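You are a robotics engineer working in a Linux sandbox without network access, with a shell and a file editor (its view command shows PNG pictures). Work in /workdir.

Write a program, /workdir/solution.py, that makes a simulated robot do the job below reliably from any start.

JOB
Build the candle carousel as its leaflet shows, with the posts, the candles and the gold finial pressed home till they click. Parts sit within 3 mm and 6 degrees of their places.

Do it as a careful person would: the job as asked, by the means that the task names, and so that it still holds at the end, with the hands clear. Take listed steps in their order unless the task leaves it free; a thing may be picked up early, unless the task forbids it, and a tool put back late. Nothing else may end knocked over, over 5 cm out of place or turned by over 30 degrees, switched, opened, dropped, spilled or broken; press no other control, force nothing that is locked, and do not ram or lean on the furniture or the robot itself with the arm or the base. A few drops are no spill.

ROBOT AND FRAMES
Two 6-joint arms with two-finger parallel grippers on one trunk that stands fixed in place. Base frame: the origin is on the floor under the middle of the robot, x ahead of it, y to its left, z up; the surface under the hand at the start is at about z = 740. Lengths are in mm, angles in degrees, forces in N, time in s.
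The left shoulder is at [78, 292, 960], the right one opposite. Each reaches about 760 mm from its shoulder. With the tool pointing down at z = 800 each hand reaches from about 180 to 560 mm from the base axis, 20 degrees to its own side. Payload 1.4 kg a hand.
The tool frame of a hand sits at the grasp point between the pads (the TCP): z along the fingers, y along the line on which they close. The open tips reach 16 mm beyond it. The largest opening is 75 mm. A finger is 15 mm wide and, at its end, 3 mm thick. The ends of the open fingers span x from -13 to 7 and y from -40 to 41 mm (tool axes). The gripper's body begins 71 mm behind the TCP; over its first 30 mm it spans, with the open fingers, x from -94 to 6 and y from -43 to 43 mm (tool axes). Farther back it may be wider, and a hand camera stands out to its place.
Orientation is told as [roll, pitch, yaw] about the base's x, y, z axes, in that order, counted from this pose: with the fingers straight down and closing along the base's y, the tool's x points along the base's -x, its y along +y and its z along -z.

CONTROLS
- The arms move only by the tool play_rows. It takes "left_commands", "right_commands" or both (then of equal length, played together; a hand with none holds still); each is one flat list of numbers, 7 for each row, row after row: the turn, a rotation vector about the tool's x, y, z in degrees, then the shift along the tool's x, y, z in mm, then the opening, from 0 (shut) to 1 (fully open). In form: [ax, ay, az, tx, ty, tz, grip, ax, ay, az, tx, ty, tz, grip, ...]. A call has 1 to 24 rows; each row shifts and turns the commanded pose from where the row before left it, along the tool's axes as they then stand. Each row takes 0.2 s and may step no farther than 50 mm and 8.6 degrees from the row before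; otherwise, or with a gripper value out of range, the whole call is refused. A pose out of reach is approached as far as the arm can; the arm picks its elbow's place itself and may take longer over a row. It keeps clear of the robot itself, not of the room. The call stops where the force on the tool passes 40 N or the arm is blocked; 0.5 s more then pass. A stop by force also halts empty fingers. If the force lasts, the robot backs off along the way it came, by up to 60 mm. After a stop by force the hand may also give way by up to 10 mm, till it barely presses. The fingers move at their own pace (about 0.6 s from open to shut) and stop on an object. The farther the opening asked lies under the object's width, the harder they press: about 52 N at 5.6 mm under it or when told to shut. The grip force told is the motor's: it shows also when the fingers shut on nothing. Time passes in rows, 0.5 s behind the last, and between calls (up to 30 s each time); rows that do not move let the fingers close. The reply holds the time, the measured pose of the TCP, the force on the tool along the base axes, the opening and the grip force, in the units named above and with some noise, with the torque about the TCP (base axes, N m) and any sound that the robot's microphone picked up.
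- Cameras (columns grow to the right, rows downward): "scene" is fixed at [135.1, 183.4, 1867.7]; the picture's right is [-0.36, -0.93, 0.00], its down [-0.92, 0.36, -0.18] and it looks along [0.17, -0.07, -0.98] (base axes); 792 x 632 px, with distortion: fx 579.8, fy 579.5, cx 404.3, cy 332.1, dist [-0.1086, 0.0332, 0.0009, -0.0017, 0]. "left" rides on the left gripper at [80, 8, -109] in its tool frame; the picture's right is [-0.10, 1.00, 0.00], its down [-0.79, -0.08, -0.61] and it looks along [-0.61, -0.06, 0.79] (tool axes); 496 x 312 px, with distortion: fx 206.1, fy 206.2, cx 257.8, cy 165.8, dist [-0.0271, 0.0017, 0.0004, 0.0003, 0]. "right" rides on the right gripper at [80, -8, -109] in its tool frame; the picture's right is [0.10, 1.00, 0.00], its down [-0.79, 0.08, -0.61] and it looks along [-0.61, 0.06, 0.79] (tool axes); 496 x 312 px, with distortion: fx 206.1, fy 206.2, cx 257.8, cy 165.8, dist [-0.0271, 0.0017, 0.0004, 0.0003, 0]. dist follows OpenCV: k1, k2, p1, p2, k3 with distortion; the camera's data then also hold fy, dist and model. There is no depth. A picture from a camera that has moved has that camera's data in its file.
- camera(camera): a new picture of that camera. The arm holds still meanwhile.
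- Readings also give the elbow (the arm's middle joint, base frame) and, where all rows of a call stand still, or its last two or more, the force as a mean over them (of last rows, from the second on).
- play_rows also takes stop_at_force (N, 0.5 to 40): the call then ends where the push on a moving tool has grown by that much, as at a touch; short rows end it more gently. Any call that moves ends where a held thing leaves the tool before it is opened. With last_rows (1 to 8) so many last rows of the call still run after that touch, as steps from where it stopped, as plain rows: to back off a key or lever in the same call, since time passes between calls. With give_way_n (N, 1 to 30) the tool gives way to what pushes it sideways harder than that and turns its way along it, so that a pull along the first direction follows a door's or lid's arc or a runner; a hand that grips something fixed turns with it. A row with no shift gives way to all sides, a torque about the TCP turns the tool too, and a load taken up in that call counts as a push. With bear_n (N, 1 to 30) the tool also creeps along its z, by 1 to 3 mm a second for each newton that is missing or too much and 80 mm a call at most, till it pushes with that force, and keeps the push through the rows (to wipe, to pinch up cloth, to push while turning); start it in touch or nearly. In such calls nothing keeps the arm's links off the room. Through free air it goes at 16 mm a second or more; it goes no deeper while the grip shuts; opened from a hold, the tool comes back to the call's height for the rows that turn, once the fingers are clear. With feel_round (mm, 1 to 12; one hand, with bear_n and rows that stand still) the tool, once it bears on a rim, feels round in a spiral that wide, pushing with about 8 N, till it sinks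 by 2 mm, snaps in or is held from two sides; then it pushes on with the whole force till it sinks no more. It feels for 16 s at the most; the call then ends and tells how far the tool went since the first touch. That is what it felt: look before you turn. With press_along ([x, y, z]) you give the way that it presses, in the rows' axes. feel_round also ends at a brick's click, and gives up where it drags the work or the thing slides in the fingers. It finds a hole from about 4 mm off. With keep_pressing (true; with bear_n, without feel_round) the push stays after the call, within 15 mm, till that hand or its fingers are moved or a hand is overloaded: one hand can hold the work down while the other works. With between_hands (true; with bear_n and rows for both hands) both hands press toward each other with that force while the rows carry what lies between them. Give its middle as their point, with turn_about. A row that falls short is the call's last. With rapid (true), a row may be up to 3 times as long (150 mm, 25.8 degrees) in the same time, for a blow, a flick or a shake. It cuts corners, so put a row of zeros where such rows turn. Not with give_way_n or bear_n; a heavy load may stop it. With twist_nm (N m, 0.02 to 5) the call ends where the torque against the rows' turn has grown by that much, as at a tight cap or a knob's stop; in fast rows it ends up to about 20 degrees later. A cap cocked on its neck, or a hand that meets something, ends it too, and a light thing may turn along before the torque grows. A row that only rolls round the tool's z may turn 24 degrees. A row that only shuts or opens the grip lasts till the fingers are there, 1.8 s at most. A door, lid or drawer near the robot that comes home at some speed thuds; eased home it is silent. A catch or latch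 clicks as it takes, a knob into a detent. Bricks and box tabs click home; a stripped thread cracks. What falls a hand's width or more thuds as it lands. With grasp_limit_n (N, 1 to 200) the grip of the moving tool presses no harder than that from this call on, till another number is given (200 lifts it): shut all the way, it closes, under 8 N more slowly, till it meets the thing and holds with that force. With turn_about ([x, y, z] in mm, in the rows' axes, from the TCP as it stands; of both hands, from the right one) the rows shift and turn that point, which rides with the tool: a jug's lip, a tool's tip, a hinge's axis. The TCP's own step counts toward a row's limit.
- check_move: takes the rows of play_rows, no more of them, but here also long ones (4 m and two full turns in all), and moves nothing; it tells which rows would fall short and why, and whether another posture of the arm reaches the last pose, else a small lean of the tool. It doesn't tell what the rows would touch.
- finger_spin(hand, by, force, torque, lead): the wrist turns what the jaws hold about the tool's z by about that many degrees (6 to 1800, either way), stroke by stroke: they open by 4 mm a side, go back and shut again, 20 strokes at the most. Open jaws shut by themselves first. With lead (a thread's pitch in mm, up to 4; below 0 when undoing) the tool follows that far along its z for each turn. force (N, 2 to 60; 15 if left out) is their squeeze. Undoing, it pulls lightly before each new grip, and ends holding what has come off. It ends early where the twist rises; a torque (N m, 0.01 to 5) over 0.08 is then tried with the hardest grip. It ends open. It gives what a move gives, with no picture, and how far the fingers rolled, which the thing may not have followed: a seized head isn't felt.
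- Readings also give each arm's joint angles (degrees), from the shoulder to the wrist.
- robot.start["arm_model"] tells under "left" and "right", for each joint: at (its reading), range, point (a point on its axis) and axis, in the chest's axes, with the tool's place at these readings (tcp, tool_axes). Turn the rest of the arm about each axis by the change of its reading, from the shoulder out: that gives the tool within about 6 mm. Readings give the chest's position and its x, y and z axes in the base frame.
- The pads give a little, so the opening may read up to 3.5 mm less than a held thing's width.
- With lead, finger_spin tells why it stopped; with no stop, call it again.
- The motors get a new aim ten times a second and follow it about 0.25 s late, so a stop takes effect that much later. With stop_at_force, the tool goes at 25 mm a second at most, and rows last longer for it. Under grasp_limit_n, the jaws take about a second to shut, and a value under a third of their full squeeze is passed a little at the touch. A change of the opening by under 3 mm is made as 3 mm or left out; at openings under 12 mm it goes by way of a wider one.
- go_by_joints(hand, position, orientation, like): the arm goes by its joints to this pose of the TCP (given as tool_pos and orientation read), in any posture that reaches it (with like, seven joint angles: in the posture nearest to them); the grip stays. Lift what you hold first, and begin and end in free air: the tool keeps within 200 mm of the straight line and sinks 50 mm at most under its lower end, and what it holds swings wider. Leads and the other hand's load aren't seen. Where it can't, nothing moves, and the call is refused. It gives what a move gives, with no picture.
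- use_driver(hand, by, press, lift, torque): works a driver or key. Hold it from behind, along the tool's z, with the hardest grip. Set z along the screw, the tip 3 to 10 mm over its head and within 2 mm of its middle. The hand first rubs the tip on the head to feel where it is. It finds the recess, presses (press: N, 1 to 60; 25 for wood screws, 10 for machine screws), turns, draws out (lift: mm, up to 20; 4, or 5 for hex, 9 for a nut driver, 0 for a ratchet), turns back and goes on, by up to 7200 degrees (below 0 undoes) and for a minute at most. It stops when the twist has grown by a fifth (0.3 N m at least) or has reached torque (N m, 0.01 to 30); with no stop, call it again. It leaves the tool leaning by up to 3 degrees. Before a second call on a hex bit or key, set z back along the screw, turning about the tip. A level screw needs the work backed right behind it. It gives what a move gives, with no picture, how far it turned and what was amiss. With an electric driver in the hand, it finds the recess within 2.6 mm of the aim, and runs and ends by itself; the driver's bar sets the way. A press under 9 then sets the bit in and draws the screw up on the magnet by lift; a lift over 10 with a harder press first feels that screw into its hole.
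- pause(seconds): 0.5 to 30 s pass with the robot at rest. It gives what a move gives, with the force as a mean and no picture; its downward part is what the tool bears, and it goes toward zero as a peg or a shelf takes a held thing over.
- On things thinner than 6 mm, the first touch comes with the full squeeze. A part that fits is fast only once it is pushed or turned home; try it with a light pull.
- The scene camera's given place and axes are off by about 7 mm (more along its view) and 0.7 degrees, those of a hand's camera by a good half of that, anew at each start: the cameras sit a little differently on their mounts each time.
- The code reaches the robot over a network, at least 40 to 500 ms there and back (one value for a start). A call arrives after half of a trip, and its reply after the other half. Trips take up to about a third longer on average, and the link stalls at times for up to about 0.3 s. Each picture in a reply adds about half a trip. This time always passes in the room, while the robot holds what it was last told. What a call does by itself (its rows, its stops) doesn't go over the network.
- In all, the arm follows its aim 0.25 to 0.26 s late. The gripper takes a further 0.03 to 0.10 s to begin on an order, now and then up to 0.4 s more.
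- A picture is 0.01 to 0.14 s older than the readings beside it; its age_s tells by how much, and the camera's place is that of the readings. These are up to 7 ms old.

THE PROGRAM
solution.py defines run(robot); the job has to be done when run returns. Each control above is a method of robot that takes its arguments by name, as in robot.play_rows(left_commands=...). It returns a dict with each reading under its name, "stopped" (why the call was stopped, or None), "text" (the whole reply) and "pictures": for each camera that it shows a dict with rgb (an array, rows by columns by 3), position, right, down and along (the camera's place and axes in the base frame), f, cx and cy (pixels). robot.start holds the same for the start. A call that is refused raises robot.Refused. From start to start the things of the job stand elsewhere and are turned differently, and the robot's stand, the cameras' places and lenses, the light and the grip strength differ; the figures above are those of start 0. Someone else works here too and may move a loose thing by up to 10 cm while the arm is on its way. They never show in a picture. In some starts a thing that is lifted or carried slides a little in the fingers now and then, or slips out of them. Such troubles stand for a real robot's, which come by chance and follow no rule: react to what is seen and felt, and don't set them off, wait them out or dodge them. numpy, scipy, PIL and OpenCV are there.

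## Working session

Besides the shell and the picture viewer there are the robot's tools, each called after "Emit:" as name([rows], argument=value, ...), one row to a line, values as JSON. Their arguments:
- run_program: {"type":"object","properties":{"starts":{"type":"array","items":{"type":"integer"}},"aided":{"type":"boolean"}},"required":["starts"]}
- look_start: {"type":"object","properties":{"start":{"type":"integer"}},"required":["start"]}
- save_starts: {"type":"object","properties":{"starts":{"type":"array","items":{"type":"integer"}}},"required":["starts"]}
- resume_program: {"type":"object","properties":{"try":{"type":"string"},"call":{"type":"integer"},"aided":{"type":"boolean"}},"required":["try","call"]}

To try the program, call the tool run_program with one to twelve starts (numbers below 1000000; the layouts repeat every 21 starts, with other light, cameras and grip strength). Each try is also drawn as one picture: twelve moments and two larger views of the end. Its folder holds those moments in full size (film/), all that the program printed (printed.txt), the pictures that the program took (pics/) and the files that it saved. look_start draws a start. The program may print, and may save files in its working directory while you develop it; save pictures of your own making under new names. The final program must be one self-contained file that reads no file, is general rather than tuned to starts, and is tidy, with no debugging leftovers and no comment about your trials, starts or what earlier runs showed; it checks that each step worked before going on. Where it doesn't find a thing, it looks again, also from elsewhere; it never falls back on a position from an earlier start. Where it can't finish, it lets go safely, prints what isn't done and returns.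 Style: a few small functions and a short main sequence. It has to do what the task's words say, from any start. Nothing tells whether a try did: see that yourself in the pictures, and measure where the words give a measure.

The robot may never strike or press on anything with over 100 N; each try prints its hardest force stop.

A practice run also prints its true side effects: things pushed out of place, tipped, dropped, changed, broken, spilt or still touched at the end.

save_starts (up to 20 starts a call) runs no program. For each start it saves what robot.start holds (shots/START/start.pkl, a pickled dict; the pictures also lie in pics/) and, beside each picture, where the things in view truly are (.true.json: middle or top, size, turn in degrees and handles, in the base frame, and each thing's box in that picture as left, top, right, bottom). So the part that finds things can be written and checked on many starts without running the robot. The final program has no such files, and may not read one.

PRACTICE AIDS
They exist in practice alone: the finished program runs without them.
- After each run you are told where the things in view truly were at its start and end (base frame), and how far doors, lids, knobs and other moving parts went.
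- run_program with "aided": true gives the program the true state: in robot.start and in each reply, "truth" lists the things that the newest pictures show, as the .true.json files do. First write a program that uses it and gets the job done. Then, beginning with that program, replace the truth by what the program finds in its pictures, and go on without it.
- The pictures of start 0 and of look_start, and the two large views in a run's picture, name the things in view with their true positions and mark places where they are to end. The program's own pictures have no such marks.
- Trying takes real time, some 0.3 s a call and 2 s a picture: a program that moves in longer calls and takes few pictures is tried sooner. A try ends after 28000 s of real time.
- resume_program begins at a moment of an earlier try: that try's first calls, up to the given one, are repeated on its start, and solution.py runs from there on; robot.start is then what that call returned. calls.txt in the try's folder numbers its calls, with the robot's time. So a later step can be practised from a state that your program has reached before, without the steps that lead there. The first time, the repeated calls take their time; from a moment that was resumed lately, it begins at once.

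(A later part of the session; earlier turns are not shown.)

```bash
cd /workdir && ls && cat mk.py build.py && cat x/r6.py x/aid.py && wc -l src/*.py
```

```text
build.py
mk.py
mont.py
pics
runs
shots
solution.py
src
src_020
src_021
src_021pre
src_022
src_023
start0
tab.py
v
x
import sys,json,subprocess,glob
# mk.py runfile [start ...]: builds solution.py with the aids; TRUTH from the saved start of that layout
args=sys.argv[1:];extra=['x/aid.py']
if len(args)>1:
    th={}
    for s in (int(args[1])%21,int(args[1])%21+21):
        for f in glob.glob(f'shots/{s}/pics/000_*.true.json'):
            for t in json.load(open(f))['things']: th[(t['name'],tuple(t['centre']))]={k:t[k] for k in('name','centre','yaw','tilt')}
    open('x/_truth.py','w').write('TRUTH='+repr(list(th.values()))+'\n');extra.append('x/_truth.py');print(len(th),'things')
subprocess.run(['python3','build.py']+extra+[args[0]])
import glob,sys
src=''.join(open(f).read() for f in sorted(glob.glob('/workdir/src/*.py')))
for f in sys.argv[1:]: src+='\n\n'+open(f).read()
open('/workdir/solution.py','w').write(src)
class Overtime(Exception): pass
def run(robot):
    try:
        spy=Spy(robot);spy.Refused=robot.Refused
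        builder=Builder(spy);builder.build();log('BUILT',spy.last.get('t'));builder.review();builder.build();builder.clear_hands();print('OPEN',[n for s in builder.open_steps() for n in s[0]])
    except Overtime: print('OVERTIME')
    except Exception:
        import traceback;traceback.print_exc(file=sys.stdout)
    finally: dump()
import pickle, time, sys
np.set_printoptions(precision=2,suppress=True,linewidth=170)
NAMES={'carousel base':'base','carousel turntable':'turntable','wooden fir tree':'tree','wooden toadstool':'toadstool','green bridge':'bridge','carousel fan wheel':'fan','turned post':'post','red carousel candle':'candle','gold finial':'finial','drilled storage block':'block'}
LOG=[]
def put_truth(world,things,sd=.4):
    n={}
    for t in things:
        k=NAMES.get(t['name'])
        if not k: continue
        n[k]=n.get(k,0)+1;name=k+(f' {n[k]}' if k in('toadstool','post','candle') else '')
        if k=='finial':
            R=rz(t['yaw']*DEG)@ry(-t['tilt']*DEG);T=pose(np.array(t['centre'])-17*R[:,2],R)
        else: T=pose(t['centre'][:2]+[745 if k in('post','candle') else 740],rz((t['yaw']+30*(k=='turntable'))*DEG))
        world.put(name,None,T,doubts([sd,sd,.3],.1,.4))
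def dump(name='log.pkl'): pickle.dump(LOG,open(name,'wb'))
class Spy:
    def __init__(s,robot): s.r=robot;s.start=robot.start;s.last=None;s.n=0
    def __getattr__(s,k):
        f=getattr(s.r,k)
        def g(**kw):
            s.last=f(**kw);s.n+=1
            h=heard(s.last)
            if (s.last.get('t') or 0)>1500: raise Overtime()
            if k=='camera' and 'heard' in h or 'thud' in h or 'left the' in h: log('   !!',h)
            return s.last
        return g
def D(v): return v/doubts(1,1,1)
def log(*words): print(*words,flush=True,file=open('log.txt','a'))
def view_pose(world,side,P,dist,yaw,tilt,elev):
    R=facing(yaw,tilt);ray=rz(yaw)@[np.cos(elev),0,-np.sin(elev)]
    return pose(P-dist*ray-R@world.relative(side,side+' camera')[:3,3],R)
def heard(r): return ' / '.join(l for l in r['text'].split('\n') if not l.startswith(('left_','right_','chest','t:','stops so far','left joints','right joints')))
def freeze(S):
    W={k:v for k,v in vars(S.world).items() if k!='hands'}
    A={s:{k:v for k,v in vars(a).items() if k not in('robot','world','reply')} for s,a in S.arms.items()}
    return pickle.dumps((W,A,{k:v for k,v in vars(S).items() if k not in('robot','world','arms')}))
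def thaw(S,blob):
    W,A,rest=pickle.loads(blob);vars(S.world).update(W);vars(S).update(rest)
    for s,a in S.arms.items(): vars(a).update(A[s]);S.world.hands[s]=hand_shape(s,round(a.width*4)/4)
def snap(S,side,tag,**k):
    W=S.world;cam=side+' camera';r=S.robot.last
    LOG.append(dict(tag=tag,side=side,pic=r['pictures'][side],truth=r.get('truth'),t=r.get('t'),call=S.robot.n,tints=list(W.tints[side]),cam=W.pose(cam),poses={n:W.pose(n) for n in W.things()+list(SIDES)},parents=dict(W.parent),opening={s:W.hands[s].extent[:4,1].max()*-2 for s in SIDES},**k))
    75 src/a_geom.py
   102 src/b_shape.py
    78 src/c_parts.py
   159 src/d_vision.py
    58 src/e_fit.py
    69 src/f_kin.py
   219 src/g_world.py
   161 src/h_arm.py
   113 src/i_room.py
   223 src/j_plan.py
   194 src/k_find.py
   181 src/l_shop.py
   149 src/m_work.py
   173 src/n_seat.py
   238 src/o_build.py
  2192 total
```

```bash
cd /workdir && cat src/o_build.py
```

```text
# ---------------------------------------------------------------- building

class Builder(Handler):
    """Goes through the leaflet's steps."""

    def __init__(self, robot):
        super().__init__(robot)
        self.spins, self.stock_taken, self.actions = 0, False, Counter()

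    def done(self, name, parent):
        return self.world.parent.get(name) == parent and (name in self.clicked or not PARTS[kind(name)].clicks)

    def open_steps(self):
        """The steps that are not done, each with the parts that it still lacks."""
        steps = [([name for name in names if not self.done(name, parent)], parent, seats) for names, parent, seats in STEPS]
        return [step for step in steps if step[0]]

    def free_seats(self, parent, seats):
        """The seats that may be filled next: any peg, else the farthest one."""
        free = sorted((np.array(seat, float) for seat in seats if not self.world.occupied(parent, seat)),
                      key=lambda seat: -carry(self.world.pose(parent), seat)[0])
        return free if parent == "turntable" else free[:1]

    def insert(self, name, parent, seats):
        """Brings the held part into one of some seats."""
        world = self.world
        self.arms[world.parent[name]].clicked = False
        for spot in TRIES:
            ways = [(*placing(world, name, world.pose(parent) @ pose(seat), rise_from(name)), seat) for seat in seats]
            score, stance, seat = max(ways, key=lambda way: way[0])
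            log('  try', name, spot, '%.0f' % score)  #D
            if stance is None:
                self.set_down(name, free_poses(world, name))
                raise Trouble(f"the {name} could not reach its seat as it was held")
            seating = Seating(self, name, parent, seat)
            if seating.thread(stance, spot):
                if seating.part.clicks and can_press(world, name, seating.side, seating.arm.pose()):
                    seating.press()
                return seating.release()
        raise Trouble(f"the {name} did not go into its seat")

    def press_home(self, name, parent, seats):
        """Takes a part that sits loosely in its seat from above, and presses it home."""
        world = self.world
        self.survey("scene")
        seat = min(np.array(seats, float), key=lambda seat: np.linalg.norm(seat - world.anchor[name][:3, 3]))
        grip = choose_press(world, name, self.tried)
        if grip is None:
            raise Trouble(f"no hand can press the {name}")
        log(name, 'regrip', *grip[1:3])  #D
        self.tried[name, grip.side, grip.lean] += 1
        self.reach_for(name, grip.side, grip.pick)
        self.arms[grip.side].clicked = False
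        self.close_on(name, grip.side)
        seating = Seating(self, name, parent, seat)
        seating.press()
        seating.release()

    def spin_turntable(self, angle):
        """Turns the turntable by its shaft, by up to this angle."""
        world, strokes = self.world, []
        P, way = world.pose("turntable"), int(np.sign(angle))
        for side, lean in product(SIDES, (15, 30, 45)):
            room, hand, run = Room(world, side, P[0, 3] + 35), hand_shape(side, PARTS["turntable"].width + GAPE), []
            for T in tool_poses("turntable", P, hold("turntable", lean))[::way]:
                score = comfort(room, T, 0)
                run = run + [(score, T)] if score > 0 and room.clearance(T, hand) > 6 else []
                part = run[-max(round(abs(angle) / (10 * DEG)), 2) - 1:]
                if len(part) > 1:
                    strokes.append((10 * len(part) + min(score for score, _ in part), side, [T for _, T in part]))
        if not strokes:
            raise Trouble("no hand can turn the turntable")
        _, side, poses = max(strokes, key=lambda stroke: stroke[0])
        log('  spin', angle / DEG, side, len(poses))  #D
        arm = self.arms[side]
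        self.reach_for("turntable", side, poses[0])
        arm.grip(0)
        L, start, P = world.relative(side, "turntable"), arm.pose(), world.pose("turntable")
        arm.follow([world.solve(side, P @ pose([0, 0, 0], rz(way * 5 * DEG * k)) @ inv(P) @ start)
                    for k in range(1, 2 * len(poses) - 1)])
        R = (inv(world.pose("base")) @ arm.pose() @ L)[:3, :3]
        log('   spun', (inv(world.pose("base")) @ arm.pose() @ L)[:3, 3], arm.reply[side + '_contact_force'], arm.width, heard(arm.reply))  #D
        self.let_go("turntable", side, "base", pose(STEPS[0][2][0], swing(R[:, 2], UP) @ R), doubts(0.35, 0.5, 4))
        self.look(side, "base", "turntable", *world.children("turntable"), spins={"turntable": 40})

    def slide_base(self, goal):
        """Slides the bare base by its pin to a pose."""
        world, options, P = self.world, [], self.world.pose("base")
        log('move base', D(gap(P, goal)))  #D
        for side, lean in product(SIDES, PARTS["base"].leans):
            room = Room(world, side)
            poses = [T for T in tool_poses("base", P, hold("base", lean)) if comfort(room, goal @ inv(P) @ T, 25) > 25]
            options.append((*best_pose(room, "base", P, poses, 25), side))
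        score, T, side = max(options, key=lambda option: option[0])
        if score < 0:
            raise Trouble("no hand can reach the base")
        arm = self.arms[side]
        self.reach_for("base", side, T)
        arm.grip(0)
        L = world.relative(side, "base")
        path = arm.line(goal @ inv(L), 8)
        arm.follow(path, [3.5 * UP + unit(gap(P, goal)[:3])] * len(path))
        now = arm.pose() @ L
        log('   dragged', D(gap(goal, now)), arm.reply[side + '_contact_force'], arm.width)  #D
        flat = pose(np.r_[now[:2, 3], TABLE], swing(now[:3, 2], UP) @ now[:3, :3])
        self.let_go("base", side, None, flat, doubts([5, 5, 0.3], 0.1, 6))
        self.look(side, "base")

    def bring_base_near(self):
        """Puts the bare base where the hands can build on it, if it does not stand so."""
        for _ in range(3):
            goal = None if buildable(self.world, self.world.pose("base")) else choose_base_pose(self.world)
            if goal is None:
                return
            self.slide_base(goal)

    def relay(self, name, goals):
        """Puts a part down elsewhere or the other way up, so that it can be taken as one of these goals needs."""
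        way = next(filter(None, (choose_relay(self.world, name, goal, self.tried) for goal in goals)), None)
        if not way:
            raise Trouble(f"no hand can take the {name} to its seat")
        log('relay', way[0][:3], way[1][:3, 3], way[1][:3, 2])  #D
        self.take(name, way[0])
        self.set_down(name, [way[1], *free_poses(self.world, name)])

    def locate(self, names, parent):
        """Makes sure where these parts are, and what they go on. Gives those that were found."""
        world = self.world
        self.survey("scene")
        if parent in self.missing() or set(names) & set(self.missing()):
            self.find_missing()
        names = [name for name in names if name in world.parent]
        if not names or parent not in world.parent:
            raise Trouble("a part cannot be found")
        for name in names:
            P = world.pose(name)
            if world.parent[name] is None and (P[2, 2] < 0.7 or P[2, 3] > TABLE + 10 or name == "finial"):
                self.inspect(name)
        return [name for name in names if world.parent[name] != parent]

    def fetch(self, names, parent, seats):
        """Takes one of these parts so that it can go into one of these seats, or does what that needs first."""
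        world, names = self.world, self.locate(names, parent)
        if not names:
            return
        if not world.children("base"):
            self.bring_base_near()
        seats = self.free_seats(parent, seats)
        goals = [world.pose(parent) @ pose(seat) for seat in seats]
        options = [(grip, name) for name in names for goal in goals if (grip := choose_grip(world, name, goal, self.tried))]
        grip, name = max(options, key=lambda option: option[0].score, default=(None, names[0]))
        log(name, grip and '%.0f %s %d' % grip[:3], 't', max(a.reply['t'] for a in self.arms.values()))  #D
        may_spin = kind(name) in FIGURES and self.spins < 2 and not (grip and grip.score > GOOD_GRIP)
        angle = choose_spin(world, name, seats, self.tried) if may_spin else 0
        self.spins = self.spins + 1 if angle else 0
        if angle:
            self.spin_turntable(angle)
        elif grip:
            self.take(name, grip)
        else:
            self.relay(name, goals)

    def advance(self, names, parent, seats):
        """Does the next thing that a step needs."""
        held, loose = self.held(), [name for name in names if self.world.parent.get(name) == parent]
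        if not self.stock_taken:
            self.take_stock()
            self.stock_taken = True
        elif held in names and parent in self.world.parent:
            self.insert(held, parent, self.free_seats(parent, seats))
        elif held:
            self.set_down(held, free_poses(self.world, held))
        elif loose:
            self.press_home(loose[0], parent, seats)
        else:
            self.fetch(names, parent, seats)

    def recover(self, troubles):
        """Draws the hands back and looks round; after repeated trouble puts the held part aside."""
        name = self.held()
        for side, arm in self.arms.items():
            if side not in self.parked:
                if not self.world.children(side):
                    arm.grip(min(75, max(arm.opening, arm.width + GAPE)))
                if troubles > 1:
                    self.world.loosen(side + " offsets", np.full(6, 0.3 * DEG))
                self.back_off(side)
                self.survey(side)
        if not name and troubles > 1:
            self.park(*SIDES)
        self.survey("scene")
        if name and troubles % 2 == 0:
            self.set_down(name, free_poses(self.world, name))

    def build(self):
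        """Works till all steps are done, or till one part has taken too many goes."""
        troubles, shaken = Counter(), False
        while steps := self.open_steps():
            stage = len(steps), len(steps[0][0])
            self.actions[stage] += 1
            if self.actions[stage] > PATIENCE:
                return
            try:
                if shaken:
                    shaken = False
                    self.recover(troubles[stage])
                else:
                    self.advance(*steps[0])
            except (Trouble, self.robot.Refused) as trouble:
                print(trouble)
                log('TROUBLE', trouble)  #D
                troubles[stage], shaken = troubles[stage] + 1, True

    def review(self):
        """A last look at the carousel and round it, for a part that has come off again."""
        with suppress(Trouble, self.robot.Refused):
            if "base" in self.world.parent:
                self.survey(self.view(lifted(self.world.pose("base"), 60)[:3, 3], 300))
            self.park(*SIDES)
            self.survey("scene")

    def clear_hands(self):
        """Puts down whatever is still held and takes both hands away."""
        for _ in range(3):
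            with suppress(Trouble, self.robot.Refused):
                if name := self.held():
                    self.back_off(self.world.parent[name])
                    self.set_down(name, free_poses(self.world, name))
        for side, _ in product(SIDES, range(3)):
            with suppress(Trouble, self.robot.Refused):
                if side not in self.parked:
                    self.back_off(side)
                    self.park(side)


PATIENCE = 24
```

```bash
cd /workdir && cat src/a_geom.py src/b_shape.py src/c_parts.py src/d_vision.py
```

```text
from collections import Counter, namedtuple
from contextlib import suppress
from functools import cached_property, lru_cache
from itertools import product

import cv2
import numpy as np
from scipy.ndimage import gaussian_filter, gaussian_filter1d, maximum_filter
from scipy.sparse.csgraph import dijkstra
from scipy.spatial import ConvexHull, cKDTree

TABLE = 740.0
UP = np.array([0.0, 0.0, 1.0])
DEG = np.pi / 180


# ---------------------------------------------------------------- poses

def turn(vector):
    return cv2.Rodrigues(np.array(vector, float))[0]


def turn_of(R):
    sine = np.array([R[2, 1] - R[1, 2], R[0, 2] - R[2, 0], R[1, 0] - R[0, 1]]) / 2
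    return cv2.Rodrigues(np.ascontiguousarray(R))[0].ravel() if np.trace(R) < 2.999 else sine * (1 + sine @ sine / 6)


def rx(a):
    return turn([a, 0, 0])


def ry(a):
    return turn([0, a, 0])


def rz(a):
    return turn([0, 0, a])


def pose(p, R=np.eye(3)):
    T = np.eye(4)
    T[:3, :3], T[:3, 3] = R, p
    return T


def inv(T):
    return pose(-T[:3, :3].T @ T[:3, 3], T[:3, :3].T)


def carry(T, points):
    return np.asarray(points) @ T[:3, :3].T + T[:3, 3]


def nudged(T, v):
    """T shifted by v[:3] and turned about its origin by v[3:], both along the parent's axes."""
    return pose(T[:3, 3] + v[:3], turn(v[3:]) @ T[:3, :3])


def gap(A, B):
    """The nudge that takes pose A to pose B."""
    return np.r_[B[:3, 3] - A[:3, 3], turn_of(B[:3, :3] @ A[:3, :3].T)]


def lifted(T, height):
    return pose(T[:3, 3] + height * UP, T[:3, :3])


def unit(v):
    return v / (np.linalg.norm(v, axis=-1, keepdims=True) + 1e-12)


def swing(a, b):
    """The smallest rotation that takes direction a to direction b."""
    axis = np.cross(a, b)
    return turn(unit(axis) * np.arctan2(np.linalg.norm(axis), a @ b))


# ---------------------------------------------------------------- shapes

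RED, GREEN, WALNUT, PINE, BRASS, BLACK, HOLE, PALE, PLAIN = range(9)


class Shape:
    """Turned bodies (x, y, profile of (r, z, paint)) and convex bodies (corners, paint).

    A profile runs from below, round the outside, to the top. PLAIN surfaces hide what lies
    behind them, but their own outline is not looked for."""

    def __init__(self, lathes=(), hulls=()):
        self.cones = np.array([(x, y, *a[:2], *b[:2], a[2]) for x, y, profile in lathes
                               for a, b in zip(profile, profile[1:])], float).reshape(-1, 7)
        self.hulls, rims = [], []
        for corners, paint in hulls:
            hull = ConvexHull(np.array(corners, float))
            self.hulls.append((np.unique(hull.equations.round(5), axis=0), paint))
            for face, corner_ids in enumerate(hull.simplices):
                for k in range(3):
                    flat = hull.equations[face, :3] @ hull.equations[hull.neighbors[face, k], :3] > 0.9999
                    if not flat and paint != PLAIN:
                        a, b, c = hull.points[np.roll(corner_ids, -k - 1)]
                        rims.append(np.r_[a, b, c, hull.equations[face, :3], paint])
        self.rims = np.array(rims).reshape(-1, 13)
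        ring = np.array([(1, 0), (0, 1), (-1, 0), (0, -1)])
        self.extent = np.vstack([np.c_[c[:2] + c[k] * ring, np.full(4, c[k + 1])] for c in self.cones for k in (2, 4)]
                                + [np.array(corners, float) for corners, _ in hulls])
        self.middle = (self.extent.min(0) + self.extent.max(0)) / 2
        self.radius = np.linalg.norm(self.extent - self.middle, axis=1).max()

    @cached_property
    def skin(self):
        """Points that cover the surface, a few mm apart."""
        points = [np.c_[np.array(around(int(1.5 * r) + 1, r)) + (x, y), np.full(int(1.5 * r) + 1, z)]
                  for x, y, r0, z0, r1, z1, _ in self.cones
                  for r, z in np.linspace((r0, z0), (r1, z1), int(np.hypot(r1 - r0, z1 - z0) / 5) + 2)]
        for a, b, c in self.rims[:, :9].reshape(-1, 3, 3):
            for share in np.linspace(0, 1, int(np.linalg.norm(c - (a + b) / 2) / 5) + 2):
                points.append(c + share * (np.linspace(a, b, int(np.linalg.norm(b - a) / 5) + 2) - c))
        points = np.vstack(points)
        return points[np.unique((points / 4).round(), axis=0, return_index=True)[1]]

    def cast(self, eye, rays):
        """For unit rays from the eye: distance to the first surface, its paint and its normal."""
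        far, paint, normal = np.full(len(rays), np.inf), np.full(len(rays), -1), np.zeros((len(rays), 3))
        if len(self.cones):
            x, y, r0, z0, r1, z1, paints = self.cones.T
            rise = np.where(abs(z1 - z0) < 0.01, 0.01, z1 - z0)
            slope = (r1 - r0) / rise
            ox, oy, r, dr = eye[0] - x, eye[1] - y, r0 + slope * (eye[2] - z0), slope * rays[:, 2:]
            a = 1 - rays[:, 2:] ** 2 - dr * dr
            b = ox * rays[:, :1] + oy * rays[:, 1:2] - r * dr
            root = b * b - a * (ox * ox + oy * oy - r * r)
            t = (-b - np.sign(rise) * np.sqrt(abs(root))) / np.where(a == 0, 1e-12, a)
            along = (eye[2] + t * rays[:, 2:] - z0) / rise
            t[(root < 0) | (t < 0) | (along < 0) | (along > 1)] = np.inf
            k, far = t.argmin(1), t.min(1)
            hit = np.isfinite(far)
            k = k[hit]
            outward = unit(eye[:2] + far[hit, None] * rays[hit, :2] - self.cones[k, :2])
            paint[hit], normal[hit] = paints[k], unit(np.c_[outward * rise[k, None], (r0 - r1)[k]])
        for planes, hull_paint in self.hulls:
            rate = rays @ planes[:, :3].T
            t = -(planes[:, :3] @ eye + planes[:, 3]) / np.where(rate == 0, 1e-12, rate)
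            enter = np.where(rate < 0, t, -np.inf)
            near = enter.max(1)
            hit = (near > 0) & (near < np.where(rate >= 0, t, np.inf).min(1)) & (near < far - 0.05)
            far[hit], paint[hit], normal[hit] = near[hit], hull_paint, planes[enter[hit].argmax(1), :3]
        return far, paint, normal

    def borders(self, eye, step):
        """Points on the borders of the surfaces that face the eye: place, tangent, inward direction."""
        found = [np.zeros((0, 9))]
        for x, y, r0, z0, r1, z1, paint in self.cones:
            if paint == PLAIN:
                continue
            dr, dz = r1 - r0, z1 - z0
            distance, bearing = np.hypot(eye[0] - x, eye[1] - y), np.arctan2(eye[1] - y, eye[0] - x)
            for r, z, way in ((r0, z0, 1), (r1, z1, -1)):
                a = np.linspace(0, 2 * np.pi, max(8, int(2 * np.pi * r / step)) if r > 0 else 0, endpoint=False)
                a = a[dz * (distance * np.cos(a - bearing) - r) - dr * (eye[2] - z) > 0]
                c, s, one = np.cos(a), np.sin(a), np.ones(len(a))
                found.append(np.c_[x + r * c, y + r * s, z * one, -s, c, 0 * one, way * np.c_[dr * c, dr * s, dz * one]])
            grazing = (r0 + dr / dz * (eye[2] - z0)) / distance if dz > 0 else 1
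            count = round(np.hypot(dr, dz) / step)
            if abs(grazing) < 1 and count:
                t = (np.arange(count)[:, None] + 0.5) / count
                for side in (-1, 1):
                    c, s = np.cos(bearing + side * np.arccos(grazing)), np.sin(bearing + side * np.arccos(grazing))
                    line = np.array([dr * c, dr * s, dz])
                    found.append(np.c_[[x + r0 * c, y + r0 * s, z0] + t * line,
                                       np.tile(np.r_[line, -c, -s, 0], (count, 1))])
        for a, b, c, normal in self.rims[:, :12].reshape(-1, 4, 3):
            count = round(np.linalg.norm(b - a) / step)
            if normal @ (eye - a) > 0 and count:
                t = (np.arange(count)[:, None] + 0.5) / count
                found.append(np.c_[a + t * (b - a), np.tile(np.r_[b - a, c - a], (count, 1))])
        found = np.vstack(found)
        return found[:, :3], unit(found[:, 3:6]), unit(found[:, 6:])


def box(xs, ys, zs):
    return [(x, y, z) for x in xs for y in ys for z in zs]


def around(count, radius):
    return [(radius * np.cos(a), radius * np.sin(a)) for a in np.arange(count) * 2 * np.pi / count]


def blade(angle):
    corners = [(r, side * half, face) for r, half in ((11, 3.5), (69.9, 13)) for side in (-1, 1) for face in (-1, 1)]
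    return (corners @ rx(24 * DEG).T + 7.1 * UP) @ rz(angle).T, PINE


SOCKETS = [(78, 0), (-78, 0)]
CUPS = [(58, 62), (58, -62), (-58, 62), (-58, -62)]
PEGS = around(3, 33)
SLOTS = [(x, y) for x in (-60, 0, 60) for y in (-30, 30)]

SHAPES = {
    "base": Shape(
        [(0, 0, [(102.6, 0.4, WALNUT), (106.4, 6.4, WALNUT), (106.6, 7.5, WALNUT), (104.2, 14.5, WALNUT), (100.5, 20, WALNUT),
                 (11.9, 20, PLAIN), (11.9, 24.6, BRASS), (2.5, 24.6, PLAIN), (2.5, 52, PLAIN), (0, 57, PLAIN)])]
        + [(x, y, [(13.9, 20, PINE), (13.9, 33.1, PINE), (9.3, 33.1, PLAIN), (9.3, 20, PLAIN)]) for x, y in SOCKETS]
        + [(x, y, [(10.75, 20, PLAIN), (10.75, 30.9, BRASS), (7.3, 30.9, PLAIN), (7.3, 20, PLAIN)]) for x, y in CUPS]),
    "turntable": Shape(
        [(0, 0, [(0, 0, PLAIN), (53, 0, PLAIN), (53, 2.1, RED), (53, 7.5, PINE), (8.8, 7.5, PINE), (8.8, 74.3, PINE),
                 (5.95, 74.3, PINE), (5.95, 144.7, PINE), (3.45, 144.7, BRASS), (3.45, 177, BRASS), (1.8, 178.6, BRASS),
                 (0, 178.6, PLAIN)])]
        + [(x, y, [(2.8, 7.5, PINE), (2.8, 17, PLAIN), (0, 17.2, PLAIN)]) for x, y in PEGS]),
    "toadstool": Shape([(0, 0, [(0, 0.2, PLAIN), (9, 0.2, PALE), (9, 25.85, RED), (15, 25.85, RED), (15, 35.5, RED),
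                                (11, 42.5, RED), (6.1, 44.4, RED), (0, 46.1, PLAIN)])]),
    "tree": Shape([(0, 0, [(0, 0, PLAIN), (11.75, 0, WALNUT), (11.75, 13.8, GREEN), (15.25, 13.8, GREEN),
                           (15.25, 23.7, GREEN), (8.9, 30.8, GREEN), (12.9, 30.8, GREEN), (12.9, 39.9, GREEN),
                           (5.8, 46.75, GREEN), (8.95, 46.75, GREEN), (1.2, 61.5, GREEN), (0, 61.5, PLAIN)])]),
    "post": Shape([(0, 0, [(0, 0, PLAIN), (8.95, 0, PINE), (8.95, 29.85, PINE), (6.55, 35.8, PINE), (8.95, 41.75, PINE),
                           (6.55, 47.8, PINE), (8.95, 53.75, PINE), (8.95, 109.7, GREEN), (8.95, 115.8, PINE),
                           (8.95, 129.85, PINE), (3.9, 129.85, PINE), (3.9, 145, PINE), (3, 146, PINE), (0, 146, PLAIN)])]),
    "candle": Shape([(0, 0, [(0, 0.8, RED), (6.95, 0.8, RED), (6.95, 63.8, RED), (1.15, 71.3, PLAIN), (0, 71.3, PLAIN)])]),
    "bridge": Shape([(x, 0, [(r, 13.6, HOLE), (0, 13.6, PLAIN)]) for x, r in ((-78, 5), (0, 7.45), (78, 5))],
                    [(box((-95.85, 95.85), (-13.95, 13.95), (0, 13.5)), GREEN)]),
    "fan": Shape([(0, 0, [(0, 0.2, RED), (14.7, 0.2, RED), (14.7, 23.7, RED), (3.6, 23.7, PLAIN), (3.6, 5, PLAIN)])],
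                 [blade(k * np.pi / 4) for k in range(8)]),
    "finial": Shape([(0, 0, [(0, 10, PLAIN), (3.7, 10, PLAIN), (3.7, -0.2, BRASS), (9.3, -0.2, BRASS), (9.3, 9.8, BRASS),
                             (10.5, 13, BRASS), (10.95, 17, BRASS), (10.65, 20.5, BRASS), (6.75, 24.4, BRASS),
                             (2.9, 27.8, BRASS), (0.9, 33.7, BRASS), (0, 33.7, PLAIN)])]),
    "block": Shape(hulls=[(box((-85, 85), (-52.1, 52.1), (0, 22.4)), PINE)]),
}


@lru_cache(50)
def rod_shape(length, radius):
    return Shape([(0, 0, [(r * radius, z, PLAIN) for r, z in
                          ((0, -radius), (0.7, -0.7 * radius), (1, 0), (1, length), (0.7, length + 0.7 * radius),
                           (0, length + radius))])])


def rod(a, b, radius):
    """The shape and the pose of a rounded rod from point a to point b."""
    return rod_shape(round(np.linalg.norm(b - a)) + 1, radius), pose(a, swing(UP, unit(b - a + 1e-6)))


@lru_cache(200)
def hand_shape(side, opening):
    """The gripper, in the tool's frame."""
    sign = 1 if side == "left" else -1
    tip = [(5.5, 0, 15), (5.5, 3, 15), (-4, 0, 14), (-4, 2, 14)]
    knee = [(5.5, 0, -14), (5.5, 6.8, -14), (-25, 0, -14), (-25, 2, -14)]
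    shin = [(5.5, 0, -50), (5.5, 22.3, -50), (-51, 0, -50), (-51, 8, -50)]
    root = [(5.5, 0, -63), (5.5, 24, -54), (5.5, 25, -63), (-60, 0, -63), (-60, 10, -63)]
    hulls = [(np.array(corners) * [1, way, 1] + [0, way * opening / 2, 0], paint) for way in (-1, 1)
             for corners, paint in ((tip + knee, BLACK), (knee + shin, BLACK), (shin + root, PLAIN),
                                    (box((-94, 5.5), (0, 25), (-71, -63)), PLAIN))]
    hulls.append((box((-94, 5.5), (sign * (opening / 2 - 35), sign * opening / 2), (-76, -64)), PLAIN))
    hulls.append((box((-94, 6), (-43, 43), (-101, -74)), PLAIN))
    hulls.append((box((-75, -13), (-31, 31), (-190, -101)), PLAIN))
    return Shape(hulls=hulls)


# ---------------------------------------------------------------- pictures

def ramp(x, low, high):
    return np.clip((x - low) / (high - low), 0, 1)


def stated_pose(data):
    left, _, right = np.linalg.svd(np.array([data["right"], data["down"], data["along"]]).T)
    return pose(data["position"], left @ right)


class Picture:
    """A picture, balanced on the grey table, with a map for each paint of how well the pixels match it.

    tints holds the table's colour in this camera's earlier pictures."""

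    def __init__(self, data, tints):
        self.focal = np.array([data["f"], data.get("fy", data["f"])])
        self.centre = np.array([data["cx"], data["cy"]]) - 0.5
        self.lens = np.array(data.get("dist", np.zeros(5)), float)
        self.stated = stated_pose(data)
        self.size = np.array(data["rgb"].shape[1::-1])
        rgb = data["rgb"].astype(np.float32)
        grey = self.table_grey(rgb)
        tints.append(grey / grey[1])
        self.rgb = rgb / np.float32(grey[1] * np.median(tints, axis=0))
        self.light = self.rgb ** 2
        hue, sat, val = cv2.split(cv2.cvtColor(self.rgb, cv2.COLOR_RGB2HSV))
        hue = (hue + 60) % 360 - 60
        yellow = ramp(hue, 27, 32) * ramp(hue, 68, 55) * ramp(val, 0.05, 0.16)
        self.paints = np.array([
            ramp(hue, -22, -12) * ramp(hue, 20, 12) * ramp(sat, 0.3, 0.55) * ramp(val, 0.05, 0.18),
            ramp(hue, 60, 90) * ramp(hue, 175, 155) * ramp(sat, 0.12, 0.28) * ramp(val * sat, 0.02, 0.06),
            ramp(hue, 10, 18) * ramp(hue, 35, 30) * ramp(sat, 0.2, 0.42) * ramp(val, 1.15, 0.95) * ramp(val, 0.04, 0.1),
            yellow * ramp(sat + 0.25 * np.minimum(val, 1), 0.35, 0.5) * ramp(sat + 0.4 * val, 1.2, 1.05),
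            yellow * ramp(sat + 0.4 * val, 0.7, 0.98),
            ramp(val, 0.5, 0.25) * ramp(val * sat, 0.16, 0.07),
            ramp(val, 1.0, 0.0),
            ramp(sat, 0.3, 0.15) * ramp(val, 0.3, 0.55),
        ], np.float32)
        self.dark = ramp(val, 0.45, 0.18)

    def table_grey(self, rgb):
        spots = np.mgrid[200:660:10, -500:600:10, TABLE:TABLE + 1].reshape(3, -1).T
        spots = carry(inv(self.stated), spots)
        pixels = self.project(spots[spots[:, 2] > 30])
        pixels = pixels[self.inside(pixels)].astype(int)
        for colours in (rgb[pixels[:, 1], pixels[:, 0]], rgb.reshape(-1, 3)[::7]):
            grey = colours[(colours.max(1) > 85) & (np.ptp(colours, axis=1) < 0.24 * colours.max(1))]
            if len(grey) > 60:
                return np.median(grey, axis=0)
        return np.float32([170, 170, 170])

    def project(self, points):
        """Pixels of points that are given in the camera's frame."""
        x, y = (points[:, :2] / np.maximum(points[:, 2:], 1)).T
        k1, k2, p1, p2, _ = self.lens
        r = np.minimum(x * x + y * y, 4)
        scale = 1 + k1 * r + k2 * r * r
        return np.c_[x * scale + 2 * p1 * x * y + p2 * (r + 2 * x * x),
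                     y * scale + 2 * p2 * x * y + p1 * (r + 2 * y * y)] * self.focal + self.centre

    def rays(self, pixels):
        flat = (np.array(pixels, float).reshape(-1, 1, 2) - self.centre) / self.focal
        flat = cv2.undistortPoints(flat, np.eye(3), self.lens).reshape(-1, 2)
        return unit(np.c_[flat, np.ones(len(flat))])

    def inside(self, pixels, margin=1):
        return ((pixels >= margin) & (pixels <= self.size - 1 - margin)).all(-1)


def look_up(image, pixels, how=cv2.INTER_LINEAR):
    pixels = pixels.astype(np.float32)
    return cv2.remap(image, pixels[..., 0], pixels[..., 1], how, borderMode=cv2.BORDER_REPLICATE)


def first_hit(bodies, rays):
    """Distance, paint and normal of what rays from the camera meet among (shape, pose in the camera)."""
    far, paint, normal = np.full(len(rays), np.inf), np.full(len(rays), -1), np.zeros((len(rays), 3))
    for shape, T in bodies:
        middle = carry(T, shape.middle)
        near = np.flatnonzero(middle @ middle - np.maximum(rays @ middle, 0) ** 2 < shape.radius ** 2)
        if len(near):
            t, p, n = shape.cast(inv(T)[:3, 3], rays[near] @ T[:3, :3])
            hit = t < far[near]
            far[near[hit]], paint[near[hit]], normal[near[hit]] = t[hit], p[hit], n[hit] @ T[:3, :3].T
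    return far, paint, normal


class Outline:
    """The edges that a shape at pose T in the camera should show among the other bodies."""

    def __init__(self, picture, shape, T, others=(), up=None, spacing=2.5):
        step = spacing * np.linalg.norm(carry(T, shape.middle)) / picture.focal[0]
        points, tangents, inward = shape.borders(inv(T)[:3, 3], step)
        seen = carry(T, points)
        keep = picture.inside(picture.project(seen), 3) & (seen[:, 2] > 15)
        points, seen = points[keep], seen[keep]
        tangents, inward = tangents[keep] @ T[:3, :3].T, inward[keep] @ T[:3, :3].T
        rays, distance = unit(seen), np.linalg.norm(seen, axis=1)
        out = unit(np.cross(rays, tangents))
        out *= -np.sign((out * inward).sum(1, keepdims=True)) / picture.focal[0]
        far, paint, normal = first_hit([(shape, T)], unit(rays - 0.1 * out))
        _, beyond, beyond_normal = first_hit([(shape, T), *others], unit(rays + 0.1 * out))
        shade = (beyond_normal - normal) @ (T[:3, 2] if up is None else up)
        mirrored = (paint == BRASS) & (beyond == RED)
        keep = (abs(far - distance) < 3) & (paint != PLAIN) & ((beyond != paint) | (shade > 0.7)) & ~mirrored
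        for side in (-1.5, 2.5):
            keep &= first_hit(others, unit(rays + side * out))[0] > distance - 1
        self.points, self.shaded = points[keep], (beyond == paint)[keep]
        self.paint = np.where(self.shaded, HOLE, paint[keep])
        self.pixels, self.dim = picture.project(seen[keep]), 0.7 * (np.linalg.norm(carry(T, shape.middle)) < 230)
        along = unit(picture.project((seen + 0.1 * tangents)[keep]) - self.pixels)
        across = np.c_[along[:, 1], -along[:, 0]]
        self.normals = across * np.sign((across * (picture.project((seen + distance[:, None] * out)[keep])
                                                   - self.pixels)).sum(1, keepdims=True))

    def contrast(self, picture, pixels, reach):
        """How much better the picture matches each edge's paint just inside these pixels than outside;
        and how well it matches on both sides."""
        step, both = np.zeros((2, *pixels.shape[:2]), np.float32)
        for paint in np.unique(self.paint):
            ours = self.paint == paint
            sides = [pixels[ours] + way * reach * self.normals[ours, None] for way in (-1, 1)]
            image = -2.7 * picture.rgb[..., 1] if paint == HOLE else picture.paints[paint]
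            inner, outer = (look_up(image, side) for side in sides)
            step[ours], both[ours] = inner - outer, np.clip(np.minimum(inner, outer), 0, 1)
            if paint in (RED, GREEN, PINE, BRASS):
                deeper = sides[0] - 0.6 * self.normals[ours, None]
                shadow = look_up(picture.dark, deeper) - np.maximum(outer, look_up(picture.dark, sides[1]))
                step[ours] += self.dim * np.maximum(shadow, 0)
        return np.clip(1.5 * step, -1, 1), both

    def candidates(self, picture, reach, count=4):
        """For each edge point the likeliest edges along its normal: offsets in pixels, and qualities."""
        offsets = np.arange(-reach - 1.5, reach + 1.6, 0.25)
        lines = self.pixels[:, None] + offsets[:, None] * self.normals[:, None]
        aside = np.c_[self.normals[:, 1], -self.normals[:, 0]][:, None]
        colours = sum(look_up(picture.light, lines + k * aside, cv2.INTER_CUBIC) for k in (-0.7, 0, 0.7)) / 3
        slope = 4 * np.linalg.norm(gaussian_filter1d(colours, 1.5, axis=1, order=1), axis=2)
        before, here, after = slope[:, :-2], slope[:, 1:-1], slope[:, 2:]
        level = np.sqrt(np.maximum(colours[:, 1:-1].max(2), 1e-3))
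        step, both = self.contrast(picture, lines[:, 1:-1], 1.3)
        quality = ((here > before) & (here >= after)) * ramp(here / (level * (0.5 + 1.5 * level)), 0.035, 0.15) \
            * np.maximum(step, 0.3 * both)
        exact = offsets[1:-1] + 0.125 * (before - after) / np.minimum(before - 2 * here + after, -1e-9)
        best = np.argsort(-quality, axis=1)[:, :count]
        quality = np.take_along_axis(quality, best, 1)
        return np.where(quality > 0, np.take_along_axis(exact, best, 1), 0), quality

    def rates(self, picture, T):
        """Pixels that each edge point moves along its normal per unit of nudge to T."""
        arms = self.points @ T[:3, :3].T
        seen = arms + T[:3, 3]
        shift = np.array([((picture.project(seen + 0.1 * axis) - picture.project(seen)) * self.normals).sum(1) * 10
                          for axis in np.eye(3)]).T
        return np.c_[shift, np.cross(arms, shift)]
```

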